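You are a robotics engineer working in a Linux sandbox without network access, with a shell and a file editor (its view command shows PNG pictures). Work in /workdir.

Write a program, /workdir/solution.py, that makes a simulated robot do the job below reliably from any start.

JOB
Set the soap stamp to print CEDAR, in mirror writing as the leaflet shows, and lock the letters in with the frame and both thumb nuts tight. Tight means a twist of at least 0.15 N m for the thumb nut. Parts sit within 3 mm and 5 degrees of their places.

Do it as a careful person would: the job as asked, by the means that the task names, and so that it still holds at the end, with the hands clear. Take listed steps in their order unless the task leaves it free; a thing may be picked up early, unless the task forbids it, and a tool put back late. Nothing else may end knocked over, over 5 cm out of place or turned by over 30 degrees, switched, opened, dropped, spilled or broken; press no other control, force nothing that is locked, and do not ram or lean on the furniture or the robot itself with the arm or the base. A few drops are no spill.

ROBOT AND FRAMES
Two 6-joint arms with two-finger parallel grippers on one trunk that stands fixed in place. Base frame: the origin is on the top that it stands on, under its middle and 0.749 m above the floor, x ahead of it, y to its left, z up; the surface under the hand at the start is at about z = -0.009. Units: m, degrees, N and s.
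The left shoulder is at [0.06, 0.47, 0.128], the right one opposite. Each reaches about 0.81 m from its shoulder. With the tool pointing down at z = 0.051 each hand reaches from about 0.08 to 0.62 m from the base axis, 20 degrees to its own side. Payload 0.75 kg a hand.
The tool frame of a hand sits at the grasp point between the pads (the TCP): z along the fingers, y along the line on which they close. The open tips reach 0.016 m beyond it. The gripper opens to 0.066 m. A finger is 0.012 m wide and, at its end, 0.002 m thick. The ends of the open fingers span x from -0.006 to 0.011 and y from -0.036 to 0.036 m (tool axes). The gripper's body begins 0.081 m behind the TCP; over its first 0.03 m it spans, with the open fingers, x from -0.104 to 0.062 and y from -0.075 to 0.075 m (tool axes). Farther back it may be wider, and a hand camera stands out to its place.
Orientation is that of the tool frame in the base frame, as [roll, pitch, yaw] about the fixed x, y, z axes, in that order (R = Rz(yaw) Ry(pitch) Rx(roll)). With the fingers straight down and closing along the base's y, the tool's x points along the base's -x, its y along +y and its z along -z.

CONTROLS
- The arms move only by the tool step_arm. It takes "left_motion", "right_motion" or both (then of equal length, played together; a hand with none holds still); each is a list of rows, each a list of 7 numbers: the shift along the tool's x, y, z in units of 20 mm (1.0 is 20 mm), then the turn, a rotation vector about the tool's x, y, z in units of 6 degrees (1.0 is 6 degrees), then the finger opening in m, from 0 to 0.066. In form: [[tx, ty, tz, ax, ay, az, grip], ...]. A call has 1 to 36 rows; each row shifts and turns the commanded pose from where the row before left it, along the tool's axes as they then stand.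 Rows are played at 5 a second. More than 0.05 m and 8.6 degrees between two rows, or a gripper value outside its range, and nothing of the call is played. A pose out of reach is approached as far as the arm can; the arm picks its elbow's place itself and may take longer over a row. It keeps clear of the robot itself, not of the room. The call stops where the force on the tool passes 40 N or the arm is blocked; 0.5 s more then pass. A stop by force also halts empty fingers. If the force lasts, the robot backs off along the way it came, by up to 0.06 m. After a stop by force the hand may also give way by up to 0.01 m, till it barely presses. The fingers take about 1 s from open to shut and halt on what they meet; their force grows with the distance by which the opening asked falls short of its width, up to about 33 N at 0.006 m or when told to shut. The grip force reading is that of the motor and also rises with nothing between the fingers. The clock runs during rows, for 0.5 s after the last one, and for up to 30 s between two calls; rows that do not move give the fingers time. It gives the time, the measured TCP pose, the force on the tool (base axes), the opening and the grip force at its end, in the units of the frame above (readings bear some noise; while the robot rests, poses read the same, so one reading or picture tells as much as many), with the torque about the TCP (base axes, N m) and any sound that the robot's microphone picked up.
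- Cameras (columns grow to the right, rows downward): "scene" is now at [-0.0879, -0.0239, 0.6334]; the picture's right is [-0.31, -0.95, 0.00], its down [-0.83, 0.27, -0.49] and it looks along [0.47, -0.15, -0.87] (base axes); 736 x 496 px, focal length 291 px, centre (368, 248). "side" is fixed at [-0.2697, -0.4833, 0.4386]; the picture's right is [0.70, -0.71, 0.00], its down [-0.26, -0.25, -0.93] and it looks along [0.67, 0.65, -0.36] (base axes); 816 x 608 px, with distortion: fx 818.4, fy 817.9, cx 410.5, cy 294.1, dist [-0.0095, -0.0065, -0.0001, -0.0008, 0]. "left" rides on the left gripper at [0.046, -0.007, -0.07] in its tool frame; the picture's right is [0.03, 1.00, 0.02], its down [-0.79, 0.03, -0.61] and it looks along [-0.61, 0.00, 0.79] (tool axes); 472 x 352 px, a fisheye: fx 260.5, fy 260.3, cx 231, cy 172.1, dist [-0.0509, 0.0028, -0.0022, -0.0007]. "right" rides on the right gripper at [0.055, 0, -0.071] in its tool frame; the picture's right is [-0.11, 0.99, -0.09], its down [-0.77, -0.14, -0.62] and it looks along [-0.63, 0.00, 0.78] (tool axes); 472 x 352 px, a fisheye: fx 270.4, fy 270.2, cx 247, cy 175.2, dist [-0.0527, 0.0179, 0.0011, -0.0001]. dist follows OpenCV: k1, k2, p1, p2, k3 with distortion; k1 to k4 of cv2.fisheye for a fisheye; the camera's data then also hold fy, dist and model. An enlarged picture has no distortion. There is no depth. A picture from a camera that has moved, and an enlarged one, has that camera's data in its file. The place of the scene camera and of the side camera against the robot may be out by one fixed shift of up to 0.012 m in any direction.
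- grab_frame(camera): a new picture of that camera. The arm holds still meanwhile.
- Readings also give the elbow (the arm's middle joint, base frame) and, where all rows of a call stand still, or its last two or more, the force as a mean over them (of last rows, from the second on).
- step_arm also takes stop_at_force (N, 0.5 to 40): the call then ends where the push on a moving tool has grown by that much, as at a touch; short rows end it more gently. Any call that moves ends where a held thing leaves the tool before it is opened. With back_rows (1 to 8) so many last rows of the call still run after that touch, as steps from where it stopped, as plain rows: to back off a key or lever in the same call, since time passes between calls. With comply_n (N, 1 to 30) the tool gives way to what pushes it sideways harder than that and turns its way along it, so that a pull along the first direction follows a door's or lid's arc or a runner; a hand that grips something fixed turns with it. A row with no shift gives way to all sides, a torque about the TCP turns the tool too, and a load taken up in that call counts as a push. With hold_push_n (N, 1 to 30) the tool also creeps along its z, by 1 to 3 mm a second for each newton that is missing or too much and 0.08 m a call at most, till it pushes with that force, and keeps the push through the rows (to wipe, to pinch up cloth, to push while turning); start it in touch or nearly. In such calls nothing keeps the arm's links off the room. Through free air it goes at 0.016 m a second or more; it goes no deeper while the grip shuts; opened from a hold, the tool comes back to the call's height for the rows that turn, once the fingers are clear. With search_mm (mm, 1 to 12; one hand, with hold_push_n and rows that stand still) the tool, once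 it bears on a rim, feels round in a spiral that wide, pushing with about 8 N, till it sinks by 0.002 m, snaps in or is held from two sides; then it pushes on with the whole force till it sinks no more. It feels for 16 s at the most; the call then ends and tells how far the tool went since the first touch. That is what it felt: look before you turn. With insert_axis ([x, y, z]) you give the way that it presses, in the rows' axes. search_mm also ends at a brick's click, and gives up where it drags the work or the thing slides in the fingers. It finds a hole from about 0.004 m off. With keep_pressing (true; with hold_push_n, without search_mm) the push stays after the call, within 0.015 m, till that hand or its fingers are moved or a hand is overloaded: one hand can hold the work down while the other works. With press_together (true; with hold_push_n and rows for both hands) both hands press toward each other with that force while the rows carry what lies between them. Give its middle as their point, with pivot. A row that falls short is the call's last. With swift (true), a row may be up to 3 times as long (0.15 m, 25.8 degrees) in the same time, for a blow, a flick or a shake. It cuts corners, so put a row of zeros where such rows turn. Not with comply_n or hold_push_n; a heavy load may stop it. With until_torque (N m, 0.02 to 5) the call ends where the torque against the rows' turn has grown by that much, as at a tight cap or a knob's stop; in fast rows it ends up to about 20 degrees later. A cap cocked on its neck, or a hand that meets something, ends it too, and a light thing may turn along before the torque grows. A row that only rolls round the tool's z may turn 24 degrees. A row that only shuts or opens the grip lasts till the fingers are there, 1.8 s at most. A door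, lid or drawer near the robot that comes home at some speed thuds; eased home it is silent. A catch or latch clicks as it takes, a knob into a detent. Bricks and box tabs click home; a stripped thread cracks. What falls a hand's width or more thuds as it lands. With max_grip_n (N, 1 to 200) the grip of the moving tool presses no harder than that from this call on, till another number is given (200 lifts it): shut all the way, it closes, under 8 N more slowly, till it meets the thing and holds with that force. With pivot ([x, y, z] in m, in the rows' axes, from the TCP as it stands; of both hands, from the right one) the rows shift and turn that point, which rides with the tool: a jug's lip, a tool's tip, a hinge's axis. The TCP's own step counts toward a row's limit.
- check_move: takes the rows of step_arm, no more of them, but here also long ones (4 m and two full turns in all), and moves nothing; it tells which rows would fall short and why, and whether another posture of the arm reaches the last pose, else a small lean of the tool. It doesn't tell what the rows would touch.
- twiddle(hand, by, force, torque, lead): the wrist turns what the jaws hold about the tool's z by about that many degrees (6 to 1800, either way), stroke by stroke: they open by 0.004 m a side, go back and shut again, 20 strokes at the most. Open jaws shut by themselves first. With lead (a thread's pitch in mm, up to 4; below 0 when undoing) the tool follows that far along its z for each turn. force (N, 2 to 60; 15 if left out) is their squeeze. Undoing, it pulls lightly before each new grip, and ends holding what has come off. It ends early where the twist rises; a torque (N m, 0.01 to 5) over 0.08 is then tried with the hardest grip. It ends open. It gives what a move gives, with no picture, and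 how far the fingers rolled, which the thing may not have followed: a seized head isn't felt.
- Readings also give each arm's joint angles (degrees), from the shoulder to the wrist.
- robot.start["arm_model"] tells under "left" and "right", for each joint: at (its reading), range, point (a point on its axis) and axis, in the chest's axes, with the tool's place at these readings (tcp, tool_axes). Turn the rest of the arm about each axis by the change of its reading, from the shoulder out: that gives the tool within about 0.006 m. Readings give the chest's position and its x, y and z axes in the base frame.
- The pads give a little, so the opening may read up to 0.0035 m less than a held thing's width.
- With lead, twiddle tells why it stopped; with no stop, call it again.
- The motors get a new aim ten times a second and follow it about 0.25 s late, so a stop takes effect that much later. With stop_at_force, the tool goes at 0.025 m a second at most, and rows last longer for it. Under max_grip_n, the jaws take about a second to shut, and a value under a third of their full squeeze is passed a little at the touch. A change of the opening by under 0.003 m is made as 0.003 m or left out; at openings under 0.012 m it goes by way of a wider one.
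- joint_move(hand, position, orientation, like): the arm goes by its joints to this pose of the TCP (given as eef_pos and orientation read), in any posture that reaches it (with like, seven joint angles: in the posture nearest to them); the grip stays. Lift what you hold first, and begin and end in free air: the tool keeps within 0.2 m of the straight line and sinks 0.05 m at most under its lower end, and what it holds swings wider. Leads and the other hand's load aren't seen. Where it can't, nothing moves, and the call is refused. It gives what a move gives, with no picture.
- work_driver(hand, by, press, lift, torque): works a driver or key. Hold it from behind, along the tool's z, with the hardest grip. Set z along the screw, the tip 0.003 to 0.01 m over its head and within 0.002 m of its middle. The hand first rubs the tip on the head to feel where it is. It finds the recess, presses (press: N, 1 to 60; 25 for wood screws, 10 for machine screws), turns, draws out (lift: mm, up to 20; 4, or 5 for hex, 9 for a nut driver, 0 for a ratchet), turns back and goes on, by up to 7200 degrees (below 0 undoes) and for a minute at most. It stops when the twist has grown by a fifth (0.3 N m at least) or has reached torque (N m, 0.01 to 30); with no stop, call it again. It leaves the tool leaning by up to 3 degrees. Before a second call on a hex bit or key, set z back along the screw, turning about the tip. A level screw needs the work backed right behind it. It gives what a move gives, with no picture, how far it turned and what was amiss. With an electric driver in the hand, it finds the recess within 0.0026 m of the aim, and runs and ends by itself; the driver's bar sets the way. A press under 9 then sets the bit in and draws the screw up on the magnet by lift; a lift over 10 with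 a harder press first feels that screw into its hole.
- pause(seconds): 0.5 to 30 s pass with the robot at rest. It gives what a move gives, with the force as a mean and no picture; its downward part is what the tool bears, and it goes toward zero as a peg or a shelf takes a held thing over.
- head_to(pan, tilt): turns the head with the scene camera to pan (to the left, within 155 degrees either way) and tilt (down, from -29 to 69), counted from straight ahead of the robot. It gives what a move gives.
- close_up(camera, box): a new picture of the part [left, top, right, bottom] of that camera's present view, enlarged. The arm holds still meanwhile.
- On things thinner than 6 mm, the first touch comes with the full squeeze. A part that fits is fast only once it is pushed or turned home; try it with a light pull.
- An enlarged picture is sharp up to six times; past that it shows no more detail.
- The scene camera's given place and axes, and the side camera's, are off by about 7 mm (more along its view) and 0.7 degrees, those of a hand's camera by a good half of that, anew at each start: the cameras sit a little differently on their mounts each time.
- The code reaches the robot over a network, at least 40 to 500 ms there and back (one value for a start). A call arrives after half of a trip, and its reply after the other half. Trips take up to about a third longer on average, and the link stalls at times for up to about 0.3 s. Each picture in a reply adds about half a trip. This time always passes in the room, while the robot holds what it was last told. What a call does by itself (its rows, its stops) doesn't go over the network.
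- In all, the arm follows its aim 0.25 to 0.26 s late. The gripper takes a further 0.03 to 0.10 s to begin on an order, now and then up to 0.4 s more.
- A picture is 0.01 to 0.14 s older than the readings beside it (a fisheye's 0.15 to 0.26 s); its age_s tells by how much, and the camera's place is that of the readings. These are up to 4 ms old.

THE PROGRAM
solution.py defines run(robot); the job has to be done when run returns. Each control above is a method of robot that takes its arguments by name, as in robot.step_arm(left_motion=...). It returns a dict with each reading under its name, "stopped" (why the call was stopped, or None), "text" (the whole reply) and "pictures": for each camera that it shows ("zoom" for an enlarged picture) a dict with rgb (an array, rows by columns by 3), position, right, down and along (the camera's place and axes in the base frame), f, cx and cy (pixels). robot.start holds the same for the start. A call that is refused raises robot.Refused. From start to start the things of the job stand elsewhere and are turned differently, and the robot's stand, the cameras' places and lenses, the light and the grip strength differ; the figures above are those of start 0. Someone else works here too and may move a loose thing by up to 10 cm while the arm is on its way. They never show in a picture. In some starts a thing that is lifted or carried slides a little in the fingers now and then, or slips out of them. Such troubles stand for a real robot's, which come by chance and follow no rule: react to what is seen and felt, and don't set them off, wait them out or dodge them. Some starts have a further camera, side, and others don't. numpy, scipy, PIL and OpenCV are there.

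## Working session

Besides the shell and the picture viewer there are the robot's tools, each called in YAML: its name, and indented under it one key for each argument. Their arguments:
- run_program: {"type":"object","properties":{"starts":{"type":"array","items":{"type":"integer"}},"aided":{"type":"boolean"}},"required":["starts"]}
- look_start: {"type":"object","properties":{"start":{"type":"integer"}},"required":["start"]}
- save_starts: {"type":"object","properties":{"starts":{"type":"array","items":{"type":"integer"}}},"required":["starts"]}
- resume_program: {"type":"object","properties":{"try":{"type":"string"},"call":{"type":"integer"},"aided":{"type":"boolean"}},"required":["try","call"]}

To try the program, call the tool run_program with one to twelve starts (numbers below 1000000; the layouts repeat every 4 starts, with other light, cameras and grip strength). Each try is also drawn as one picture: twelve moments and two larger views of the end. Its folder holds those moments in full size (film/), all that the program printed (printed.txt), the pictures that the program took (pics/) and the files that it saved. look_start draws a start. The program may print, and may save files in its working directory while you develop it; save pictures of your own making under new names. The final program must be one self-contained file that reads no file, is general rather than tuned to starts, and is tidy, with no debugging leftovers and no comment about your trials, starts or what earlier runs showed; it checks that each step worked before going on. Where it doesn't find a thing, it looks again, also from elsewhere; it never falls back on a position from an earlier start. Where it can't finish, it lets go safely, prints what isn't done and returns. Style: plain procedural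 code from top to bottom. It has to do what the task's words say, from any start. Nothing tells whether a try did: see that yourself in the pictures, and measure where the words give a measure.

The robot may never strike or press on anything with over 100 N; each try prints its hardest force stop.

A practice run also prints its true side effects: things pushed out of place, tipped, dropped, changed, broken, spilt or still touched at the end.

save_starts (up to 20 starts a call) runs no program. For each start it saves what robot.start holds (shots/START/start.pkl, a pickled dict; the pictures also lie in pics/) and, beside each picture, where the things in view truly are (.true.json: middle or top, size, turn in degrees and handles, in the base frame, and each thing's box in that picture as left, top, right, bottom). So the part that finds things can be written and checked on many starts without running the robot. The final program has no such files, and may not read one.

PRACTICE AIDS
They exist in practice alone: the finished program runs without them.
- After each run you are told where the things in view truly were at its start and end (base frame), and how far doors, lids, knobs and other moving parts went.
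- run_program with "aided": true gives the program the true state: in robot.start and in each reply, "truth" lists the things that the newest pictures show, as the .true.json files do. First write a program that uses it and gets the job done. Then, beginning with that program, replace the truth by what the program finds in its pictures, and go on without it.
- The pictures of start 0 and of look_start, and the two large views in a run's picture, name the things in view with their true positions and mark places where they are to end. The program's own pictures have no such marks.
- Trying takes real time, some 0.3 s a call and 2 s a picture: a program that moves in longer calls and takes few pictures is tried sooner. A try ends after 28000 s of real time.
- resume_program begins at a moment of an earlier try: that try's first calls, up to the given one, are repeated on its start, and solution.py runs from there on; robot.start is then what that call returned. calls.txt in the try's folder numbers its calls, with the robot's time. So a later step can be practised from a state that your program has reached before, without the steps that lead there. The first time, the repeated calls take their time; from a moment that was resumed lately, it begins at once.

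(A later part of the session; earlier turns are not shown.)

```bash
cd /workdir && cat src/a_geo.py src/b_vis.py
```

```text
"""Set the soap stamp to CEDAR, put the keeper frame on and tighten both thumb nuts.

Lengths are in mm and angles in degrees. Poses are 4 x 4 matrices in the frame of the kit board (z = 0 on
its top). The parts are found by fitting their edges to pictures; the same fits calibrate the arms.
"""
import itertools

import cv2
import numpy as np
from numpy.linalg import inv, norm
from scipy.spatial import ConvexHull
from scipy.spatial.transform import Rotation

# Proportions of the kit, in units that are scaled to the kit at hand.
HOLDER_X, HOLDER_Y, HOLDER_FOOT, HOLDER_TOP = 70.0, 25.05, 1.9, 19.6
POCKET_X, POCKET_Y, POCKET_FLOOR = 41.9, 14.85, 11.2
STUD_X, STUD_R, STUD_TIP_R, STUD_TOP = 54.75, 3.53, 2.64, 32.35
BLOCK_X, BLOCK_Y, BLOCK_TOP, FOOT_Y, FOOT_TOP = 7.9, 9.76, 27.55, 13.43, 8.38
LETTER_TOP, PEN_R = 29.9, 1.25
FRAME_X, FRAME_Y, FRAME_TOP, WINDOW_X, WINDOW_Y, HOLE_R = 68.1, 19.67, 5.05, 41.47, 10.77, 4.03
NUT_R, NUT_FACE_R, NUT_BORE_R, NUT_TOP = 12.0, 10.8, 3.7, 10.75
LETTERS = {
    "C": [[(-4.6, 4.4), (-2.05, 6.75), (1.15, 6.75), (3.6, 4.5), (4.5, 0), (3.6, -4.5), (1.15, -6.75),
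           (-2.05, -6.75), (-4.6, -4.4)]],
    "E": [[(-4.4, 6.75), (4.5, 6.75), (4.5, -6.75), (-4.4, -6.75)], [(4.5, 0), (-2.55, 0)]],
    "D": [[(4.5, 6.75), (-1.55, 6.75), (-3.6, 4.6), (-4.45, 0), (-3.6, -4.6), (-1.55, -6.75), (4.5, -6.75),
           (4.5, 6.75)]],
    "A": [[(-4.95, -6.75), (0, 6.75), (4.95, -6.75)], [(-3.4, -2.6), (3.4, -2.6)]],
    "R": [[(4.5, -6.75), (4.5, 6.75), (-1.65, 6.75), (-3.45, 5.4), (-4, 3.1), (-3.45, 0.9), (-1.65, -0.45),
           (4.5, -0.45)], [(-0.3, -0.45), (-4.45, -6.75)]],
    "T": [[(-4.95, 6.75), (4.95, 6.75)], [(0, 6.75), (0, -6.75)]],
    "L": [[(4.5, 6.75), (4.5, -6.75), (-4.5, -6.75)]],
    "M": [[(-4.95, -6.75), (-4.95, 6.75), (0, -1.7), (4.95, 6.75), (4.95, -6.75)]],
}
WORD = "CEDAR"
NUTS = ("nut 1", "nut 2")
HANDS = ("left", "right")
STEPS = (*WORD, "frame", *NUTS)
LETTER_PITCH, FRAME_SEAT = 16.1, 20.4
NUT_TURN = 54.0  # the widest stroke that keeps the fingers off the letters
TIGHT = 0.25  # N m as read at the wrist: what the job asks, the joint's friction and a margin
VIEWS = (((40, 90, 160), 90), ((30, 190, 120), 100), ((10, 40, 130), 170), ((110, 80, 110), 30))

# The arm: its six joints among the seven readings, their friction, and the fingertips in the tool's frame.
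JOINTS = [0, 1, 3, 4, 5, 6]
DROOP = np.array([0, 1.1, 0.5, 0, 0, 0])
BAND = np.array([0.14, 0.75, 0.3, 0.22, 0.38, 0.12])
SCATTER = np.array([0.05, 0.13, 0.17, 0.09, 0.17, 0.1])
TIP, PAD_X = 15.5, 3.0

shapes = {}
parts = {}
arms = {}
world = {}
random = np.random.default_rng(0)


# ---------------------------------------------------------------- poses

def pose(shift=(0, 0, 0), turn=(0, 0, 0)):
    out = np.eye(4)
    out[:3, :3] = cv2.Rodrigues(np.radians(np.array(turn, float)))[0]
    out[:3, 3] = shift
    return out


def up(height):
    return pose((0, 0, height))


def spin(angle):
    return pose(turn=(0, 0, angle))


def carry(frame, points):
    return points @ frame[:3, :3].T + frame[:3, 3]


def about(pivot, twist):
    """The motion that turns by twist[3:] about a point and shifts by twist[:3]."""
    return pose(pivot + twist[:3], twist[3:]) @ pose(-pivot)


def difference(goal, now):
    """Shift and rotation vector that lead from one pose to another."""
    turn = Rotation.from_matrix(goal[:3, :3] @ now[:3, :3].T).as_rotvec(degrees=True)
    return np.r_[goal[:3, 3] - now[:3, 3], turn]


def heading(frame):
    return np.degrees(np.arctan2(frame[1, 0], frame[0, 0]))


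def tilt(frame):
    return np.degrees(np.arccos(np.clip(frame[2, 2], -1, 1)))


def laid_flat(place, height):
    return pose((*place[:2, 3], height), (0, 0, heading(place)))


def sized(length):
    return np.array(length, float) * world["scale"]


def scaled(frame):
    return frame @ np.diag([world["scale"]] * 3 + [1])


# ---------------------------------------------------------------- shapes
# Edges are rows of point and direction; solids are convex, given by their corners.

def line(a, b, spacing=1.6):
    a, b = np.array(a, float), np.array(b, float)
    count = max(1, int(norm(b - a) / spacing) - 1)
    along = (np.arange(count)[:, None] + 1) / (count + 1)
    return [np.c_[a + along * (b - a), np.tile((b - a) / norm(b - a), (count, 1))]]


def rectangle(x, y, z, spacing=1.6):
    return [edge for s in (1, -1) for edge in line((-x, s * y, z), (x, s * y, z), spacing)
            + line((s * x, -y, z), (s * x, y, z), spacing)]


def uprights(x, y, low, high):
    return [line((a * x, b * y, low), (a * x, b * y, high))[0] for a in (1, -1) for b in (1, -1)]


def circle(x, radius, z, count):
    a = np.arange(count) * 2 * np.pi / count
    return [np.c_[x + radius * np.cos(a), radius * np.sin(a), z + 0 * a, -np.sin(a), np.cos(a), 0 * a]]


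def box(xs, ys, zs):
    return [np.array(list(itertools.product(xs, ys, zs)), float)]


def walls(x, y, inner_x, inner_y, zs):
    return [solid for s in (1, -1) for solid in box((s * inner_x, s * x), (-y, y), zs)
            + box((-x, x), (s * inner_y, s * y), zs)]


def drum(x, radius, low, high):
    return [np.concatenate(circle(x, radius, low, 16) + circle(x, radius, high, 16))[:, :3]]


def planes(corners):
    return np.unique(ConvexHull(corners).equations.round(5), axis=0)


def letter_outline(letter):
    """The rim of a raised letter; its outside lies to the right of each edge's direction."""
    strokes = [np.array(pair, float) for path in LETTERS[letter] for pair in zip(path, path[1:])]
    rim = []
    for a, b in strokes + [stroke[::-1] for stroke in strokes]:
        side = np.array([b[1] - a[1], a[0] - b[0]]) / norm(b - a) * PEN_R
        rim += line((*(a + side), LETTER_TOP), (*(b + side), LETTER_TOP), 1.0)
    rim = np.concatenate(rim)
    for a, b in strokes:
        share = np.clip((rim[:, :2] - a) @ (b - a) / norm(b - a) ** 2, 0, 1)
        rim = rim[norm(rim[:, :2] - a - share[:, None] * (b - a), axis=1) > PEN_R - 0.01]
    return rim


def add_shape(name, edges, solids, drums=(), rim=None):
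    solids = solids + [drum(*each)[0] for each in drums]
    shapes[name] = {"edges": np.concatenate(edges), "drums": drums, "rim": rim,
                    "corners": np.concatenate(solids), "solids": [planes(each) for each in solids]}


def build_shapes():
    ends = (STUD_X, -STUD_X)
    add_shape("holder",
              rectangle(HOLDER_X, HOLDER_Y, HOLDER_TOP, 2) + rectangle(HOLDER_X, HOLDER_Y, HOLDER_FOOT, 6)
              + uprights(HOLDER_X, HOLDER_Y, HOLDER_FOOT, HOLDER_TOP) + rectangle(POCKET_X, POCKET_Y, HOLDER_TOP, 3)
              + [circle(x, STUD_TIP_R, STUD_TOP, 10)[0] for x in ends]
              + [circle(x, STUD_R, HOLDER_TOP, 12)[0] for x in ends],
              walls(HOLDER_X, HOLDER_Y, POCKET_X, POCKET_Y, (HOLDER_FOOT, HOLDER_TOP))
              + box((-HOLDER_X, HOLDER_X), (-HOLDER_Y, HOLDER_Y), (HOLDER_FOOT, POCKET_FLOOR)),
              [(x, STUD_R, HOLDER_TOP - 0.5, STUD_TOP - 1.2) for x in ends])
    add_shape("frame",
              rectangle(FRAME_X, FRAME_Y, FRAME_TOP, 2) + rectangle(FRAME_X, FRAME_Y, 0, 4)
              + rectangle(WINDOW_X, WINDOW_Y, FRAME_TOP, 2) + rectangle(WINDOW_X, WINDOW_Y, 0, 4)
              + [circle(x, HOLE_R, FRAME_TOP, 24)[0] for x in ends],
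              walls(FRAME_X, FRAME_Y, WINDOW_X, WINDOW_Y, (0, FRAME_TOP)))
    for name in NUTS:
        add_shape(name, circle(0, NUT_FACE_R, NUT_TOP, 28) + circle(0, NUT_BORE_R, NUT_TOP, 28)
                  + circle(0, NUT_R, 0.9, 40), drum(0, NUT_FACE_R, 0, NUT_TOP), [(0, NUT_R, 0.9, NUT_TOP - 1)])
    for letter in LETTERS:
        add_shape(letter,
                  rectangle(BLOCK_X, BLOCK_Y, BLOCK_TOP) + uprights(BLOCK_X, BLOCK_Y, FOOT_TOP, BLOCK_TOP)
                  + rectangle(BLOCK_X, FOOT_Y, 0) + uprights(BLOCK_X, FOOT_Y, 0, FOOT_TOP)
                  + rectangle(BLOCK_X, FOOT_Y, FOOT_TOP)[::2]
                  + [line((a * BLOCK_X, b * BLOCK_Y, FOOT_TOP), (a * BLOCK_X, b * FOOT_Y, FOOT_TOP), 1)[0]
                     for a in (1, -1) for b in (1, -1)],
                  box((-BLOCK_X, BLOCK_X), (-FOOT_Y, FOOT_Y), (0, FOOT_TOP))
                  + box((-BLOCK_X, BLOCK_X), (-BLOCK_Y, BLOCK_Y), (0, BLOCK_TOP))
                  + box((-5.8, 5.8), (-8, 8), (0, LETTER_TOP)), rim=letter_outline(letter))
    # A finger is in mm in the tool's frame, as it stands on the +y side with the gripper shut.
    add_shape("finger",
              line((8.32, -0.1, 15.56), (-1.48, -0.2, 15.31), 0.7) + line((-1.48, -0.2, 15.31), (-16.16, 3.92, -25))
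              + line((8.26, 1.4, 15.87), (12.4, 10.69, -5), 1),
              [np.concatenate(box((-1.5, 8.3), (-0.2, 1.4), (15.8,)) + box((-18, 17.5), (4.4, 22), (-30,))),
               np.concatenate(box((-16, 16), (4, 19), (-22,)) + box((-24, 27), (6, 45), (-38, -60)))])


# ---------------------------------------------------------------- fitting shapes to pictures
# A camera is a dict with its pose, its enlarged pictures and the fingers that stand before it.

def stated_pose(picture):
    out = pose(np.array(picture["position"]) * 1000)
    out[:3, :3] = Rotation.from_matrix(np.array([picture[k] for k in ("right", "down", "along")]).T).as_matrix()
    return out


def prepare(picture):
    """A picture with its exposure evened out, its grain measured and its lens data."""
    rgb = np.sqrt(picture["rgb"].astype(np.float32) + 8)
    mix = np.array([[0.577, 0.577, 0.577], [1.06, -1.06, 0], [0.61, 0.61, -1.22]], np.float32)
    image = cv2.GaussianBlur(rgb @ mix.T * np.float32(200 / np.median(rgb)), (0, 0), 0.8)
    grain = np.median(norm(cv2.blur(image[:, 2:] - image[:, :-2], (1, 5)), axis=2)) / 2
    return {"rgb": picture["rgb"], "image": image, "grain": max(0.5, grain), "f": picture["f"], "maps": {},
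            "centre": np.array([picture["cx"], picture["cy"]]) - 0.5, "size": np.array(image.shape[1::-1])}


def pixels(view, points):
    return points[..., :2] / np.maximum(points[..., 2:], 1) * view["f"] + view["centre"]


def normals(view, to_camera, edges):
    here = pixels(view, carry(to_camera, edges[:, :3]))
    step = pixels(view, carry(to_camera, edges[:, :3] + 0.1 * edges[:, 3:])) - here
    return here, np.c_[step[:, 1], -step[:, 0]] / (norm(step, axis=1)[:, None] + 1e-9)


def hidden(points, eye, frame, solids):
    """Which of the points lie behind these solids, as seen from the eye."""
    points, eye = carry(inv(frame), points), carry(inv(frame), eye)
    out = np.zeros(len(points), bool)
    for solid in solids:
        rate = (eye - points) @ solid[:, :3].T
        cut = -(points @ solid[:, :3].T + solid[:, 3] + 0.1) / np.where(abs(rate) < 1e-9, 1e-9, rate)
        out |= np.where(rate < 0, cut, 0).max(1, initial=0) < np.where(rate < 0, 1, cut).min(1, initial=1)
    return out


def moved_edges(motion, edges):
    return np.c_[carry(motion, edges[:, :3]), edges[:, 3:] @ motion[:3, :3].T]


def finger_frames(tool, gap):
    return [tool @ np.diag([1, side, 1, 1]) @ pose((0, gap / 2, 0)) for side in (1, -1)]


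def visible_edges(camera, name, place):
    """The edges of a part at this place that the camera can see."""
    shape, frame, eye = shapes[name], scaled(place), camera["pose"][:3, 3]
    local = carry(inv(frame), eye)
    edges = [shape["edges"]]
    for x, radius, low, high in shape["drums"]:
        half = np.arccos(min(1, radius / np.hypot(local[0] - x, local[1])))
        for a in np.arctan2(local[1], local[0] - x) + np.array([half, -half]):
            foot = (x + radius * np.cos(a), radius * np.sin(a))
            edges += line((*foot, low), (*foot, high), 1.2)
    edges = moved_edges(frame, np.concatenate(edges))
    edges = edges[~hidden(edges[:, :3], eye, frame, shape["solids"])]
    if shape["rim"] is not None and local[2] - LETTER_TOP > 0.6 * norm(local[:2]):
        rim = shape["rim"]
        sight = (local - rim[:, :3]) / (local[2] - LETTER_TOP)
        edges = np.r_[edges, moved_edges(frame, rim[sight[:, 0] * rim[:, 4] - sight[:, 1] * rim[:, 3] < 0.08])]
    seen = np.zeros(len(edges), bool)
    for view in camera["views"]:
        seen |= inside(view, pixels(view, carry(inv(camera["pose"]), edges[:, :3])))
    edges = edges[seen]
    for other, there in parts.items():
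        if other != name and len(edges):
            edges = edges[~hidden(edges[:, :3], eye, scaled(there), shapes[other]["solids"])]
    for finger in camera["fingers"]:
        padded = [solid - [0, 0, 0, 0.7] for solid in shapes["finger"]["solids"]]
        edges = edges[~hidden(edges[:, :3], eye, camera["pose"] @ finger, padded)]
    return edges


def inside(view, spots):
    return (spots > 4).all(-1) & (spots < view["size"] - 5).all(-1)


def edge_maps(view, blur):
    """For eight directions, how clearly an edge runs that way near each pixel."""
    if blur not in view["maps"]:
        smooth = cv2.GaussianBlur(view["image"], (0, 0), 0.8)
        dx, dy = cv2.Sobel(smooth, -1, 1, 0) / 8, cv2.Sobel(smooth, -1, 0, 1) / 8
        xx, yy, xy = (dx * dx).sum(2), (dy * dy).sum(2), (dx * dy).sum(2)
        total = xx + yy + (1.5 + 2 * view["grain"]) ** 2
        maps = []
        for a in np.arange(8) * np.pi / 4:
            match = ((xx - yy) * np.cos(a) + 2 * xy * np.sin(a)) / total
            maps.append(cv2.GaussianBlur(np.maximum(match, 0.3 * match).astype(np.float32), (0, 0), blur))
        view["maps"][blur] = np.pad(np.array(maps)[:, 1:-1, 1:-1], ((0, 0), (1, 1), (1, 1)))
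    return view["maps"][blur]


def search(camera, edges, pivot, spread, tries=1500):
    """The motion of these edges that best lays them on the pictures, by a narrowing random search."""
    edges = edges[random.permutation(len(edges))[:300]]
    to_camera, spread = inv(camera["pose"]), np.array(spread, float)
    best = np.zeros((1, 6))
    for width, blur in ((1, 3.5), (0.4, 3.5), (0.25, 3.5), (0.15, 1.5), (0.08, 1.5), (0.04, 1.5)):
        trial = np.r_[best, best[random.integers(len(best), size=tries)]
                      + random.normal(size=(tries, 6)) * width * (spread > 0)]
        turns = to_camera[:3, :3] @ Rotation.from_rotvec(trial[:, 3:] * spread[3:], degrees=True).as_matrix()
        shifts = carry(to_camera, pivot + trial[:, :3] * spread[:3])
        score = -0.001 * len(edges) * (trial ** 2).sum(1)
        for view in camera["views"]:
            spots, across = normals(view, to_camera, edges)
            keep = inside(view, spots)
            way = np.round(np.arctan2(across[keep, 1], across[keep, 0]) * 8 / np.pi).astype(int) % 8
            spots = pixels(view, (edges[keep, :3] - pivot) @ turns.transpose(0, 2, 1) + shifts[:, None])
            spots = np.clip(spots + 0.5, 0, view["size"] - 1).astype(int)
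            score += edge_maps(view, blur)[way, spots[..., 1], spots[..., 0]].sum(1)
        best = trial[np.argsort(-score)[:int(6 + 40 * width)]]
    return about(pivot, best[0] * spread)


def measure(camera, edges, reach):
    """For edge points: where they are, how a shift moves them across the edge in the picture, how many
    pixels off the picture's edge lies, and how clear that edge is."""
    to_camera, rows = inv(camera["pose"]), [np.zeros((0, 8))]
    for view in camera["views"]:
        spots, across = normals(view, to_camera, edges)
        keep = inside(view, spots)
        if not keep.any():
            continue
        spots, across, points = spots[keep], across[keep], edges[keep, :3]
        steps = np.arange(-reach - 1, reach + 1.1, 0.5)
        grid = (spots[:, None, None] + across[:, None, None] * steps[:, None, None]
                + (across[:, ::-1] * [-1, 1])[:, None, None] * np.arange(-2, 3)[:, None])
        strip = cv2.remap(view["image"], grid.reshape(len(spots), -1, 2).astype(np.float32), None,
                          cv2.INTER_CUBIC, borderMode=cv2.BORDER_REPLICATE).reshape(len(spots), -1, 5, 3)
        slope = norm((strip[:, 2:] - strip[:, :-2]).mean(2), axis=2)
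        askew = norm(strip[:, 1:-1, 4] - strip[:, 1:-1, 0], axis=2) / 4
        clear = np.clip((slope - 1.5 * askew) / view["grain"] / 2 - 0.5, 0, 1)
        peak = (slope[:, 1:-1] >= slope[:, 2:]) & (slope[:, 1:-1] > slope[:, :-2])
        merit = peak * (clear * slope ** 0.4)[:, 1:-1] * np.exp(-(steps[2:-2] / reach) ** 2)
        row, at = np.arange(len(spots)), merit.argmax(1) + 1
        before, top, after = slope[row, at - 1], slope[row, at], slope[row, at + 1]
        offset = steps[at + 1] + np.clip((before - after) / np.minimum(before - 2 * top + after, -1e-6), -1, 1) / 4
        local = carry(to_camera, points)
        rate = np.c_[across, -(across * local[:, :2]).sum(1) / local[:, 2]] * view["f"] / local[:, 2:]
        rows.append(np.c_[points, rate @ to_camera[:3, :3], offset, clear[row, at] * (merit.max(1) > 0)])
    rows = np.concatenate(rows)
    return rows[:, :3], rows[:, 3:6], rows[:, 6], rows[:, 7]


def support(camera, edges):
    """The share of these edges that the pictures confirm."""
    _, _, offset, clear = measure(camera, edges, 2)
    return float(np.mean((abs(offset) < 1.2) * (clear > 0.2))) if len(offset) >= 15 else 0.0


def twist_rates(points, rate, pivot):
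    return np.c_[rate, np.radians(np.cross(points - pivot, rate))]


def robust_step(rates, offset, clear, so_far, reach):
    """Least squares that discounts stray edges; the unknowns are in units of their expected spread."""
    step = np.zeros(rates.shape[1])
    for width in (0.6, 0.4, 0.25, 0.25, 0.25):
        weight = clear / (1 + ((offset - rates @ step) / max(0.7, width * reach)) ** 2) ** 2
        step = np.linalg.solve(rates.T @ (rates * weight[:, None]) + np.eye(len(step)),
                               rates.T @ (weight * offset) - so_far)
    return step


def align(camera, edges, pivot, spread, reaches=(5, 4, 3, 2, 2)):
    """The small motion that lays these edges exactly on the pictures."""
    motion, so_far = np.eye(4), np.zeros(6)
    for reach in reaches:
        points, rate, offset, clear = measure(camera, moved_edges(motion, edges), reach)
        step = robust_step(twist_rates(points, rate, pivot) * spread, offset, clear, so_far, reach)
        so_far += step
        motion = about(pivot, step * spread) @ motion
    return motion


def fit_part(camera, name, place, spread, pivot=None, tries=500):
    """Where a part is, starting from a guess, and how well the pictures confirm it."""
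    pivot = place[:3, 3] if pivot is None else pivot
    edges = visible_edges(camera, name, place)
    if len(edges) < 15:
        return place, 0.0
    if tries:
        place = search(camera, edges, pivot, spread, tries) @ place
    for reaches in ((5, 4, 3), (3, 2, 2)):
        place = align(camera, visible_edges(camera, name, place), pivot, spread, reaches) @ place
    return place, support(camera, visible_edges(camera, name, place))


def all_edges(camera, names):
    return np.concatenate([np.zeros((0, 6))] + [visible_edges(camera, name, parts[name]) for name in names])


def fit_camera(camera, names, pivot, spread, tries=0):
    """Correct a camera's pose from the parts that it sees; tells how well the pictures confirm it."""
    if tries:
        camera["pose"] = inv(search(camera, all_edges(camera, names), pivot, spread, tries)) @ camera["pose"]
    for reaches in ((6, 5, 4), (3, 2, 2)):
        edges = all_edges(camera, names)
        camera["pose"] = inv(align(camera, edges, pivot, spread, reaches)) @ camera["pose"]
    return support(camera, edges)


def fit_layout(camera):
    """Fit the scene camera's height and lean over the board together with the places of all parts."""
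    names, centre = list(parts), parts["holder"][:3, 3].copy()
    spread = np.array([[0, 0, 40, 2, 2, 0]] + [[10, 10, 3 * (name == "frame"), 0, 0, 5] for name in names], float)
    so_far = np.zeros(spread.size)
    for reach in (6, 6, 5, 4, 3, 3, 2, 2):
        rows = []
        for k, name in enumerate(names, 1):
            points, rate, offset, clear = measure(camera, visible_edges(camera, name, parts[name]), reach)
            rates = np.zeros((len(points), spread.size))
            rates[:, :6] = -twist_rates(points, rate, centre)
            rates[:, 6 * k:6 * k + 6] = twist_rates(points, rate, parts[name][:3, 3])
            rows.append(np.c_[rates * spread.ravel(), offset, clear])
        rows = np.concatenate(rows)
        step = robust_step(rows[:, :-2], rows[:, -2], rows[:, -1], so_far, reach)
        so_far += step
        twists = step.reshape(-1, 6) * spread
        camera["pose"] = about(centre, twists[0]) @ camera["pose"]
        for name, twist in zip(names, twists[1:]):
            parts[name] = about(parts[name][:3, 3], twist) @ parts[name]


# ---------------------------------------------------------------- finding parts anywhere on the table

def tones(rgb):
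    mix = np.array([[0.33, 0.33, 0.33], [1.2, -1.2, 0], [0.4, 0.4, -0.8]], np.float32)
    return np.log(rgb.astype(np.float32) + 15) @ mix.T


def plan_view(camera, view, height, cell):
    """A picture redrawn as from above for things at one height, and the place of each of its cells."""
    eye = camera["pose"][:3, 3]
    rays = np.c_[(box((0, 1), (0, 1), (0,))[0][:, :2] * view["size"] - view["centre"]) / view["f"], np.ones(4)]
    rays = rays @ camera["pose"][:3, :3].T
    corners = eye[:2] + rays[:, :2] * (height - eye[2]) / np.minimum(rays[:, 2:], -0.3)
    low, high = corners.min(0), corners.max(0)
    xs, ys = np.meshgrid(np.arange(low[0], high[0], cell), np.arange(low[1], high[1], cell))
    grid = np.dstack([xs, ys, np.full_like(xs, height)])
    spots = pixels(view, carry(inv(camera["pose"]), grid)).astype(np.float32)
    blur = max(0.5, 0.4 * cell * view["f"] / norm(grid.mean((0, 1)) - eye))
    smooth = cv2.GaussianBlur(tones(view["rgb"]), (0, 0), blur)
    return cv2.remap(smooth, spots, None, cv2.INTER_LINEAR, borderMode=cv2.BORDER_REPLICATE), grid, inside(view, spots)


def sketch(name, angle, cell, slant=np.zeros(2)):
    """A part's look from above at this heading, less its mean, and the weight of each cell (in kit units)."""
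    board, black, steel, red, cream = (85, 115, 110), (48, 50, 52), (140, 143, 142), (180, 62, 42), (185, 175, 115)
    radius = 12 if name in LETTERS else 22 if name in NUTS else 95
    cells = 2 * int(radius / cell) + 1
    canvas = np.zeros((4 * cells, 4 * cells, 4), np.uint8)

    def paint(outline, colour, depth=0.0, width=0.0):
        outline = np.array(outline, float)[:, :2] @ spin(angle)[:2, :2].T
        spots = ((np.r_[outline, outline + slant * depth] * 4 / cell + 2 * cells - 0.5) * 16).astype(np.int32)
        if width:
            cv2.polylines(canvas, [spots[:len(outline)]], False, (*colour, 255), int(width * 4 / cell), shift=4)
        else:
            cv2.fillConvexPoly(canvas, cv2.convexHull(spots), (*colour, 255), shift=4)

    def oblong(x, y):
        return box((-x, x), (-y, y), (0,))[0]

    if name in LETTERS:
        paint(oblong(BLOCK_X - 0.3, BLOCK_Y - 0.3), black)
        for path in LETTERS[name]:
            paint(path, cream, width=2.1 * PEN_R)
    elif name in NUTS:
        paint(circle(0, NUT_R + 3, 0, 24)[0], board, NUT_TOP)
        paint(circle(0, NUT_R, 0, 24)[0], red, NUT_TOP)
        paint(circle(0, NUT_BORE_R, 0, 12)[0], (60, 25, 18))
    elif name == "holder":
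        paint(oblong(HOLDER_X + 9, HOLDER_Y + 9), board, HOLDER_TOP)
        paint(oblong(HOLDER_X, HOLDER_Y), black, HOLDER_TOP)
        for x in (STUD_X, -STUD_X):
            paint(circle(x, STUD_R, 0, 12)[0], steel, HOLDER_TOP - STUD_TOP)
    else:
        paint(oblong(FRAME_X + 6, FRAME_Y + 6), (65, 90, 86), FRAME_TOP)
        for bar in walls(FRAME_X, FRAME_Y, WINDOW_X, WINDOW_Y, (0,)):
            paint(bar, steel, FRAME_TOP / 2)
        for x in (STUD_X, -STUD_X):
            paint(circle(x, HOLE_R, 0, 12)[0], black)
    area = canvas[..., 3:].astype(np.float32) / 255
    small = cv2.resize(np.dstack([tones(canvas[..., :3]) * area, area]), (cells, cells), interpolation=cv2.INTER_AREA)
    drawing, weight = small[..., :3] / np.maximum(small[..., 3:], 1e-3), small[..., 3:] / small[..., 3].sum()
    return drawing - (drawing * weight).sum((0, 1)), weight


def likeness(plan, drawing, weight):
    """Normalised correlation of a sketch with every spot of a plan view."""
    energy = (drawing ** 2 * weight).sum()
    match = sum(cv2.filter2D(plan[..., k], -1, (drawing * weight)[..., k]) for k in range(3))
    variance = cv2.filter2D((plan ** 2).sum(2), -1, weight) - (cv2.filter2D(plan, -1, weight) ** 2).sum(2)
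    return match / np.sqrt(energy * (np.maximum(variance, 0) + 0.1 * energy))


def best_apart(found, count):
    """The best of these (likeness, place, ...) finds, without those that repeat a better one's place."""
    kept = []
    for find in sorted(found, key=lambda find: -find[0]):
        if len(kept) < count and all(norm((find[1] - other[1])[:3, 3]) > sized(12) for other in kept):
            kept.append(find)
    return kept


def read_letters(camera, floor):
    """Likeness, place and letter of each block that stands face up at this height."""
    kinds = list(itertools.product(LETTERS, range(0, 360, 10)))
    drawings, weights = map(np.array, zip(*[sketch(letter, angle, 1.0) for letter, angle in kinds]))
    energy = (drawings ** 2 * weights).sum((1, 2, 3))
    drawings = (drawings * weights).transpose(0, 3, 1, 2).reshape(len(kinds), -1)
    weights, found = weights[:36].reshape(36, -1), []
    for view in camera["views"]:
        plan, grid, valid = plan_view(camera, view, floor + sized(LETTER_TOP - 0.7), sized(1))
        light, yellow, both = (cv2.GaussianBlur(layer, (0, 0), 5)
                               for layer in (plan[..., 0], plan[..., 2], plan[..., 0] * plan[..., 2]))
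        cream = (both - light * yellow) * valid
        peaks = np.argwhere((cream == cv2.dilate(cream, np.ones((11, 11)))) & (cream > 0))
        plan, grid = (np.pad(layer, ((24, 24), (24, 24), (0, 0)), "edge") for layer in (plan, grid))
        for i, j in peaks[np.argsort(-cream[tuple(peaks.T)])[:120]]:
            windows = np.lib.stride_tricks.sliding_window_view(plan[i:i + 49, j:j + 49], (25, 25), (0, 1))
            windows = windows.reshape(625, 3, 625)
            variance = (windows ** 2).sum(1) @ weights.T - ((windows @ weights.T) ** 2).sum(1)
            scores = windows.reshape(625, -1) @ drawings.T / np.sqrt(
                energy * (np.tile(np.maximum(variance, 0), len(LETTERS)) + 0.1 * energy))
            spot, best = np.unravel_index(scores.argmax(), scores.shape)
            x, y, _ = grid[i + 12 + spot // 25, j + 12 + spot % 25]
            found.append((scores[spot, best], pose((x, y, floor), (0, 0, kinds[best][1])), kinds[best][0]))
    return best_apart(found, 40)


def candidates(camera, name, floor=0.0, count=4):
    """The likeliest places of a part that stands upright at this height, with their likeness."""
    if name in LETTERS:
        if ("letters", floor) not in camera:
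            camera["letters", floor] = read_letters(camera, floor)
        return [(score, place) for score, place, letter in camera["letters", floor] if letter == name][:count]
    if name in NUTS:
        top, cell, angles = NUT_TOP, 2.0, [0]
    else:
        top, cell, angles = HOLDER_TOP if name == "holder" else FRAME_TOP, 3.5, range(-180, 0, 5)
    found = []
    for view in camera["views"]:
        plan, grid, valid = plan_view(camera, view, floor + sized(top), sized(cell))
        sight = camera["pose"][:3, 3] - grid[valid].mean(0)
        scores = np.array([likeness(plan, *sketch(name, a, cell, sight[:2] / sight[2])) for a in angles])
        best = scores.max(0) * valid
        for i, j in np.argwhere((best == cv2.dilate(best, np.ones((13, 13)))) & (best > 0.35)):
            found.append((best[i, j], pose((*grid[i, j, :2], floor), (0, 0, angles[scores[:, i, j].argmax()]))))
    return best_apart(found, count)
```

```bash
cd /workdir && cat src/c_arm.py
```

```text
# ---------------------------------------------------------------- arm model and its calibration
# world["errors"] holds the board's pose (6) and size (1) against the robot, then for each arm its joint
# offsets (6), its sag (2) and its camera's seat (6). A Kalman filter refines them with every picture.

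class Setback(Exception):
    """A step did not work out; the scene has to be looked at again."""


def forward(arm, joints):
    """The tool's pose at these joint readings, and its rates per degree of each joint."""
    frame, axes, points = np.eye(4), [], []
    for axis, point, angle in zip(arm["axes"], arm["points"], joints - arm["at"]):
        axes.append(frame[:3, :3] @ axis)
        points.append(carry(frame, point))
        frame = frame @ about(point, np.r_[0, 0, 0, axis * angle])
    frame = frame @ arm["tool"]
    return frame, np.c_[np.radians(np.cross(axes, frame[:3, 3] - points)), axes].T


def true_tool(arm, joints, errors=None):
    """Where the tool really is over the board at these joint readings."""
    errors = world["errors"] if errors is None else errors
    own = errors[arm["errors"]]
    sag = own[6:8] * (np.sin(np.radians([joints[1], joints[1] + joints[2]])) - [0.5, 1])
    frame = pose(errors[:3], errors[3:6]) @ forward(arm, joints + own[:6] + np.r_[0, sag, 0, 0, 0])[0]
    frame[:3, 3] += errors[6] / 100 * (frame[:3, 3] - world["eye"])
    return frame


def camera_seat(arm, errors=None):
    errors = world["errors"] if errors is None else errors
    return about(np.array([PAD_X, 0, TIP]), errors[arm["errors"]][8:]) @ arm["seat"]


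def solve_joints(arm, goal, joints, reached):
    for _ in range(25):
        miss = difference(goal, reached(joints))
        if abs(miss).max() < 0.002:
            return joints
        rates = forward(arm, joints)[1]
        step = np.linalg.solve(rates.T @ rates + 1e-4 * np.eye(6), rates.T @ miss)
        joints = joints + step * min(1, 25 / abs(step).max())
    return None


def joints_for(arm, goal):
    """The joint readings that put the tool at this pose, or None where that is out of easy reach."""
    out = goal[:2, 3] - arm["points"][0, :2]
    swing = np.degrees(np.arctan2(out[1], out[0]))
    roll = (swing - heading(goal)) % 360 - 180
    seed = np.array([swing * arm["axes"][0, 2], 20, 80, 0, 80, roll * arm["axes"][0, 2]])
    joints = solve_joints(arm, goal, seed, lambda q: arm["trim"] @ true_tool(arm, q))
    if joints is None:
        return None
    joints[5] = (joints[5] + 180) % 360 - 180
    fits = (joints > arm["range"][:, 0] + 2).all() and (joints < arm["range"][:, 1] - 2).all()
    return joints if fits and joints[2] > 20 else None


def learn(arm, seen):
    """Refine the calibration with the pose at which a hand's camera was seen to be."""
    def camera_at(errors):
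        return true_tool(arm, arm["joints"], errors) @ camera_seat(arm, errors) @ inv(arm["seat"])

    prior, doubt = world["errors"], world["doubt"]
    drift = np.zeros(len(prior))
    drift[arm["errors"]][:6] = 0.02
    doubt = doubt + np.diag(drift ** 2)
    errors = prior
    for _ in range(2):
        expected = camera_at(errors)
        rates = np.array([difference(camera_at(errors + 0.01 * unit), expected) / 0.01
                          for unit in np.eye(len(prior))]).T
        gain = doubt @ rates.T @ inv(rates @ doubt @ rates.T + np.diag([0.45] * 3 + [0.2] * 3) ** 2)
        errors = prior + gain @ (difference(seen @ inv(arm["seat"]), expected) + rates @ (errors - prior))
    world["errors"], world["doubt"] = errors, doubt - gain @ rates @ doubt


def set_up_arms(robot):
    start = robot.start
    chest = pose(np.array(start["chest position"]) * 1000)
    chest[:3, :3] = Rotation.from_matrix(np.array(start["chest axes"]).T).as_matrix()
    for k, hand in enumerate(HANDS):
        model = start["arm_model"][hand]
        axes = np.array(model["axis"])[JOINTS] @ chest[:3, :3].T
        tool = pose(np.array(model["tcp"]) * 1000)
        tool[:3, :3] = Rotation.from_matrix(np.array(model["tool_axes"]).T).as_matrix()
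        arms[hand] = {"hand": hand, "side": 1 - 2 * k, "axes": axes / norm(axes, axis=1)[:, None],
                      "points": carry(chest, np.array(model["point"])[JOINTS] * 1000), "tool": chest @ tool,
                      "at": np.array(model["at"])[JOINTS], "range": np.array(model["range"])[JOINTS],
                      "errors": slice(7 + 14 * k, 21 + 14 * k), "opening": 50.0, "held": None, "parked": False,
                      "grip": np.eye(4), "trim": np.eye(4), "lens": start["pictures"][hand]}
    take_readings(start)
    forget_calibration(robot)


def forget_calibration(robot):
    for hand, arm in arms.items():
        arm["seat"] = inv(read_pose(robot.start, hand)) @ stated_pose(arm["lens"])
    spread = [10, 10, 10, 0.1, 0.1, 1, 3] + 2 * [1.5, 1, 1, 3.5, 3, 3.5, 0.4, 0.5, 0.25, 0.25, 0.25, 0.3, 0.3, 0.3]
    world.update(errors=np.zeros(len(spread)), doubt=np.diag(np.array(spread) ** 2), eye=np.zeros(3))


# ---------------------------------------------------------------- moving
# A joint rests at its aim plus its droop, give or take its friction band. Goals are poses for arm["grip"],
# the frame of the part that the hand holds or is about to take.

def read_pose(reply, hand):
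    out = pose(np.array(reply[hand + "_eef_pos"]) * 1000)
    out[:3, :3] = Rotation.from_euler("xyz", reply[hand + "_orientation"], degrees=True).as_matrix()
    return out


def take_readings(reply):
    for hand, arm in arms.items():
        joints = np.array(reply[hand + "_joint angles"])[JOINTS]
        frame, rates = forward(arm, joints)
        miss = difference(read_pose(reply, hand), frame)
        arm["joints"] = joints + np.linalg.solve(rates.T @ rates + 9 * np.eye(6), rates.T @ miss)
        arm["gap"] = reply[hand + "_finger_gap"] * 1000
    return reply


def tool_now(arm, turn=0.0):
    return arm["trim"] @ true_tool(arm, arm["joints"] + turn)


def grip_now(arm, turn=0.0):
    return tool_now(arm, turn) @ arm["grip"]


def grip_rates(arm):
    return np.array([difference(grip_now(arm, 0.1 * unit), grip_now(arm)) / 0.1 for unit in np.eye(6)]).T


def check_held(arm):
    if arm["held"] and arm["gap"] < sized(BLOCK_X):
        name, arm["held"] = arm["held"], None
        raise Setback(f"{name} is no longer in the fingers")


def play(robot, arm, aims, rest=1, pace=25.0, **options):
    """Lead the commanded joints through these aims, with the tool going straight from each to the next."""
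    rows, last = [], forward(arm, arm["aim"])[0]
    for aim in aims:
        first, final = last, forward(arm, aim)[0]
        turn = aim - arm["aim"]
        swept = abs(turn[[0, 3, 5]]).sum() + abs(turn[[1, 2, 4]].sum())
        count = int(max(norm(final[:3, 3] - first[:3, 3]) / pace, swept / 8)) + 1
        for share in np.arange(1, count + 1) / count:
            frame = forward(arm, arm["aim"] + share * turn)[0]
            frame[:3, 3] = first[:3, 3] + share * (final[:3, 3] - first[:3, 3])
            step = difference(inv(last) @ frame, np.eye(4))
            rows.append([*(step[:3] / 20).tolist(), *(step[3:] / 6).tolist(), arm["opening"] / 1000])
            last = frame
        arm["aim"] = aim
    rows += [[0.0] * 6 + [arm["opening"] / 1000]] * rest
    arm["parked"] = False
    for k in range(0, len(rows), 36):
        reply = take_readings(robot.step_arm(**{arm["hand"] + "_motion": rows[k:k + 36]}, **options))
        if reply["stopped"]:
            arm["aim"], arm["droop"] = arm["joints"], DROOP
            raise Setback(f"the {arm['hand']} arm was stopped: {reply['stopped']}")
    check_held(arm)
    return reply


def turn_joints(robot, arm, turn, run_up=False, **how):
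    """Turn each joint by so much. With run_up, wrist joints back off first where a turn is too short to start."""
    before, way = arm["joints"], np.sign(turn)
    backs = run_up & (abs(turn) < 0.4) & (np.arange(6) > 2)
    first = before - arm["droop"] + way * np.where(backs, -BAND - 0.4, BAND)
    play(robot, arm, [first, before - arm["droop"] + way * BAND + turn], **how)
    moved = arm["joints"] - before
    stuck = way * (moved * way < 0.04) * ~backs
    way = np.where(way == 0, np.sign(moved) * (abs(moved) > 0.15), way)
    surprise = arm["joints"] - arm["aim"] + way * BAND - arm["droop"]
    arm["droop"] = arm["droop"] + np.clip(0.55 * surprise - 0.6 * stuck * SCATTER, -0.35, 0.35)


def move(robot, arm, goal, **how):
    joints = joints_for(arm, goal @ inv(arm["grip"]))
    if joints is None:
        raise Setback(f"a pose is out of the {arm['hand']} arm's reach")
    turn_joints(robot, arm, joints - arm["joints"], **how)


def settle(robot, arm, goal, slack, height=0.0, run_up=True, tries=14):
    """Nudge the fewest joints till the shoulder alone could lower the grip by height into the goal.

    slack is the allowed miss along and about the goal's level axes. Tells the miss as a share of it."""
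    for left in range(tries, -1, -1):
        rates, weights = grip_rates(arm), np.eye(6)
        weights[[0, 1, 3, 4], 2] = -rates[[0, 1, 3, 4], 1] / rates[2, 1]
        weights = np.kron(np.eye(2), spin(heading(goal))[:3, :3].T) @ weights / np.array(slack)[:, None]
        miss = weights @ difference(goal, grip_now(arm)) + [0, 0, height / slack[2], 0, 0, 0]
        if abs(miss).max() < (1 if left > 4 else 1.4) or not left:
            return abs(miss).max()
        choices = []
        for used in list(itertools.product((0, 1), repeat=6))[1:]:
            effect = weights @ rates * used
            turn = np.linalg.solve(effect.T @ effect + 0.02 * np.eye(6), effect.T @ miss) * used
            rest = miss - effect @ turn
            choices.append((6 * (rest ** 4).sum() + 0.2 * ((effect * SCATTER) ** 2).sum() + 0.1 * sum(used), turn))
        turn_joints(robot, arm, min(choices, key=lambda choice: choice[0])[1], run_up, pace=6.0)


def heave(robot, arm, height):
    """Raise or lower the grip by the shoulder alone, which leaves the other joints at rest."""
    turn_joints(robot, arm, np.eye(6)[1] * height / grip_rates(arm)[2, 1], pace=4.0)


def sink(robot, arm, level):
    """Lower the grip gently to this height; tells how far above it the grip stays."""
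    droop = arm["droop"]
    for _ in range(3):
        if grip_now(arm)[2, 3] > level + 0.6:
            heave(robot, arm, level - 0.3 - grip_now(arm)[2, 3])
    arm["droop"] = droop
    return grip_now(arm)[2, 3] - level


def set_fingers(robot, arm, opening, **options):
    arm["opening"] = float(np.clip(opening, 0, 66))
    play(robot, arm, [], rest=4, **options)


def pointing_down(position, angle):
    """The tool's pose with the fingers down and its x axis, the camera's side, at this heading."""
    return pose(position, (0, 0, angle)) @ pose(turn=(180, 0, 0))


def go_by_joints(robot, arm, joints):
    """Go to these joint readings; this also sets the commanded pose anew."""
    arm["aim"], arm["droop"] = joints - DROOP, DROOP
    goal = forward(arm, arm["aim"])[0]
    take_readings(robot.joint_move(hand=arm["hand"], position=(goal[:3, 3] / 1000).tolist(),
                                   orientation=Rotation.from_matrix(goal[:3, :3]).as_euler("xyz", True).tolist(),
                                   like=np.insert(arm["aim"], 2, 0).tolist()))


def park(robot, arm):
    """Take the arm beside its own base, out of the way and out of the pictures."""
    if not arm["parked"]:
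        go_by_joints(robot, arm, np.array([17.0, -29, 121, 0, 88, 17]))
        arm.update(parked=True, trim=np.eye(4))
```

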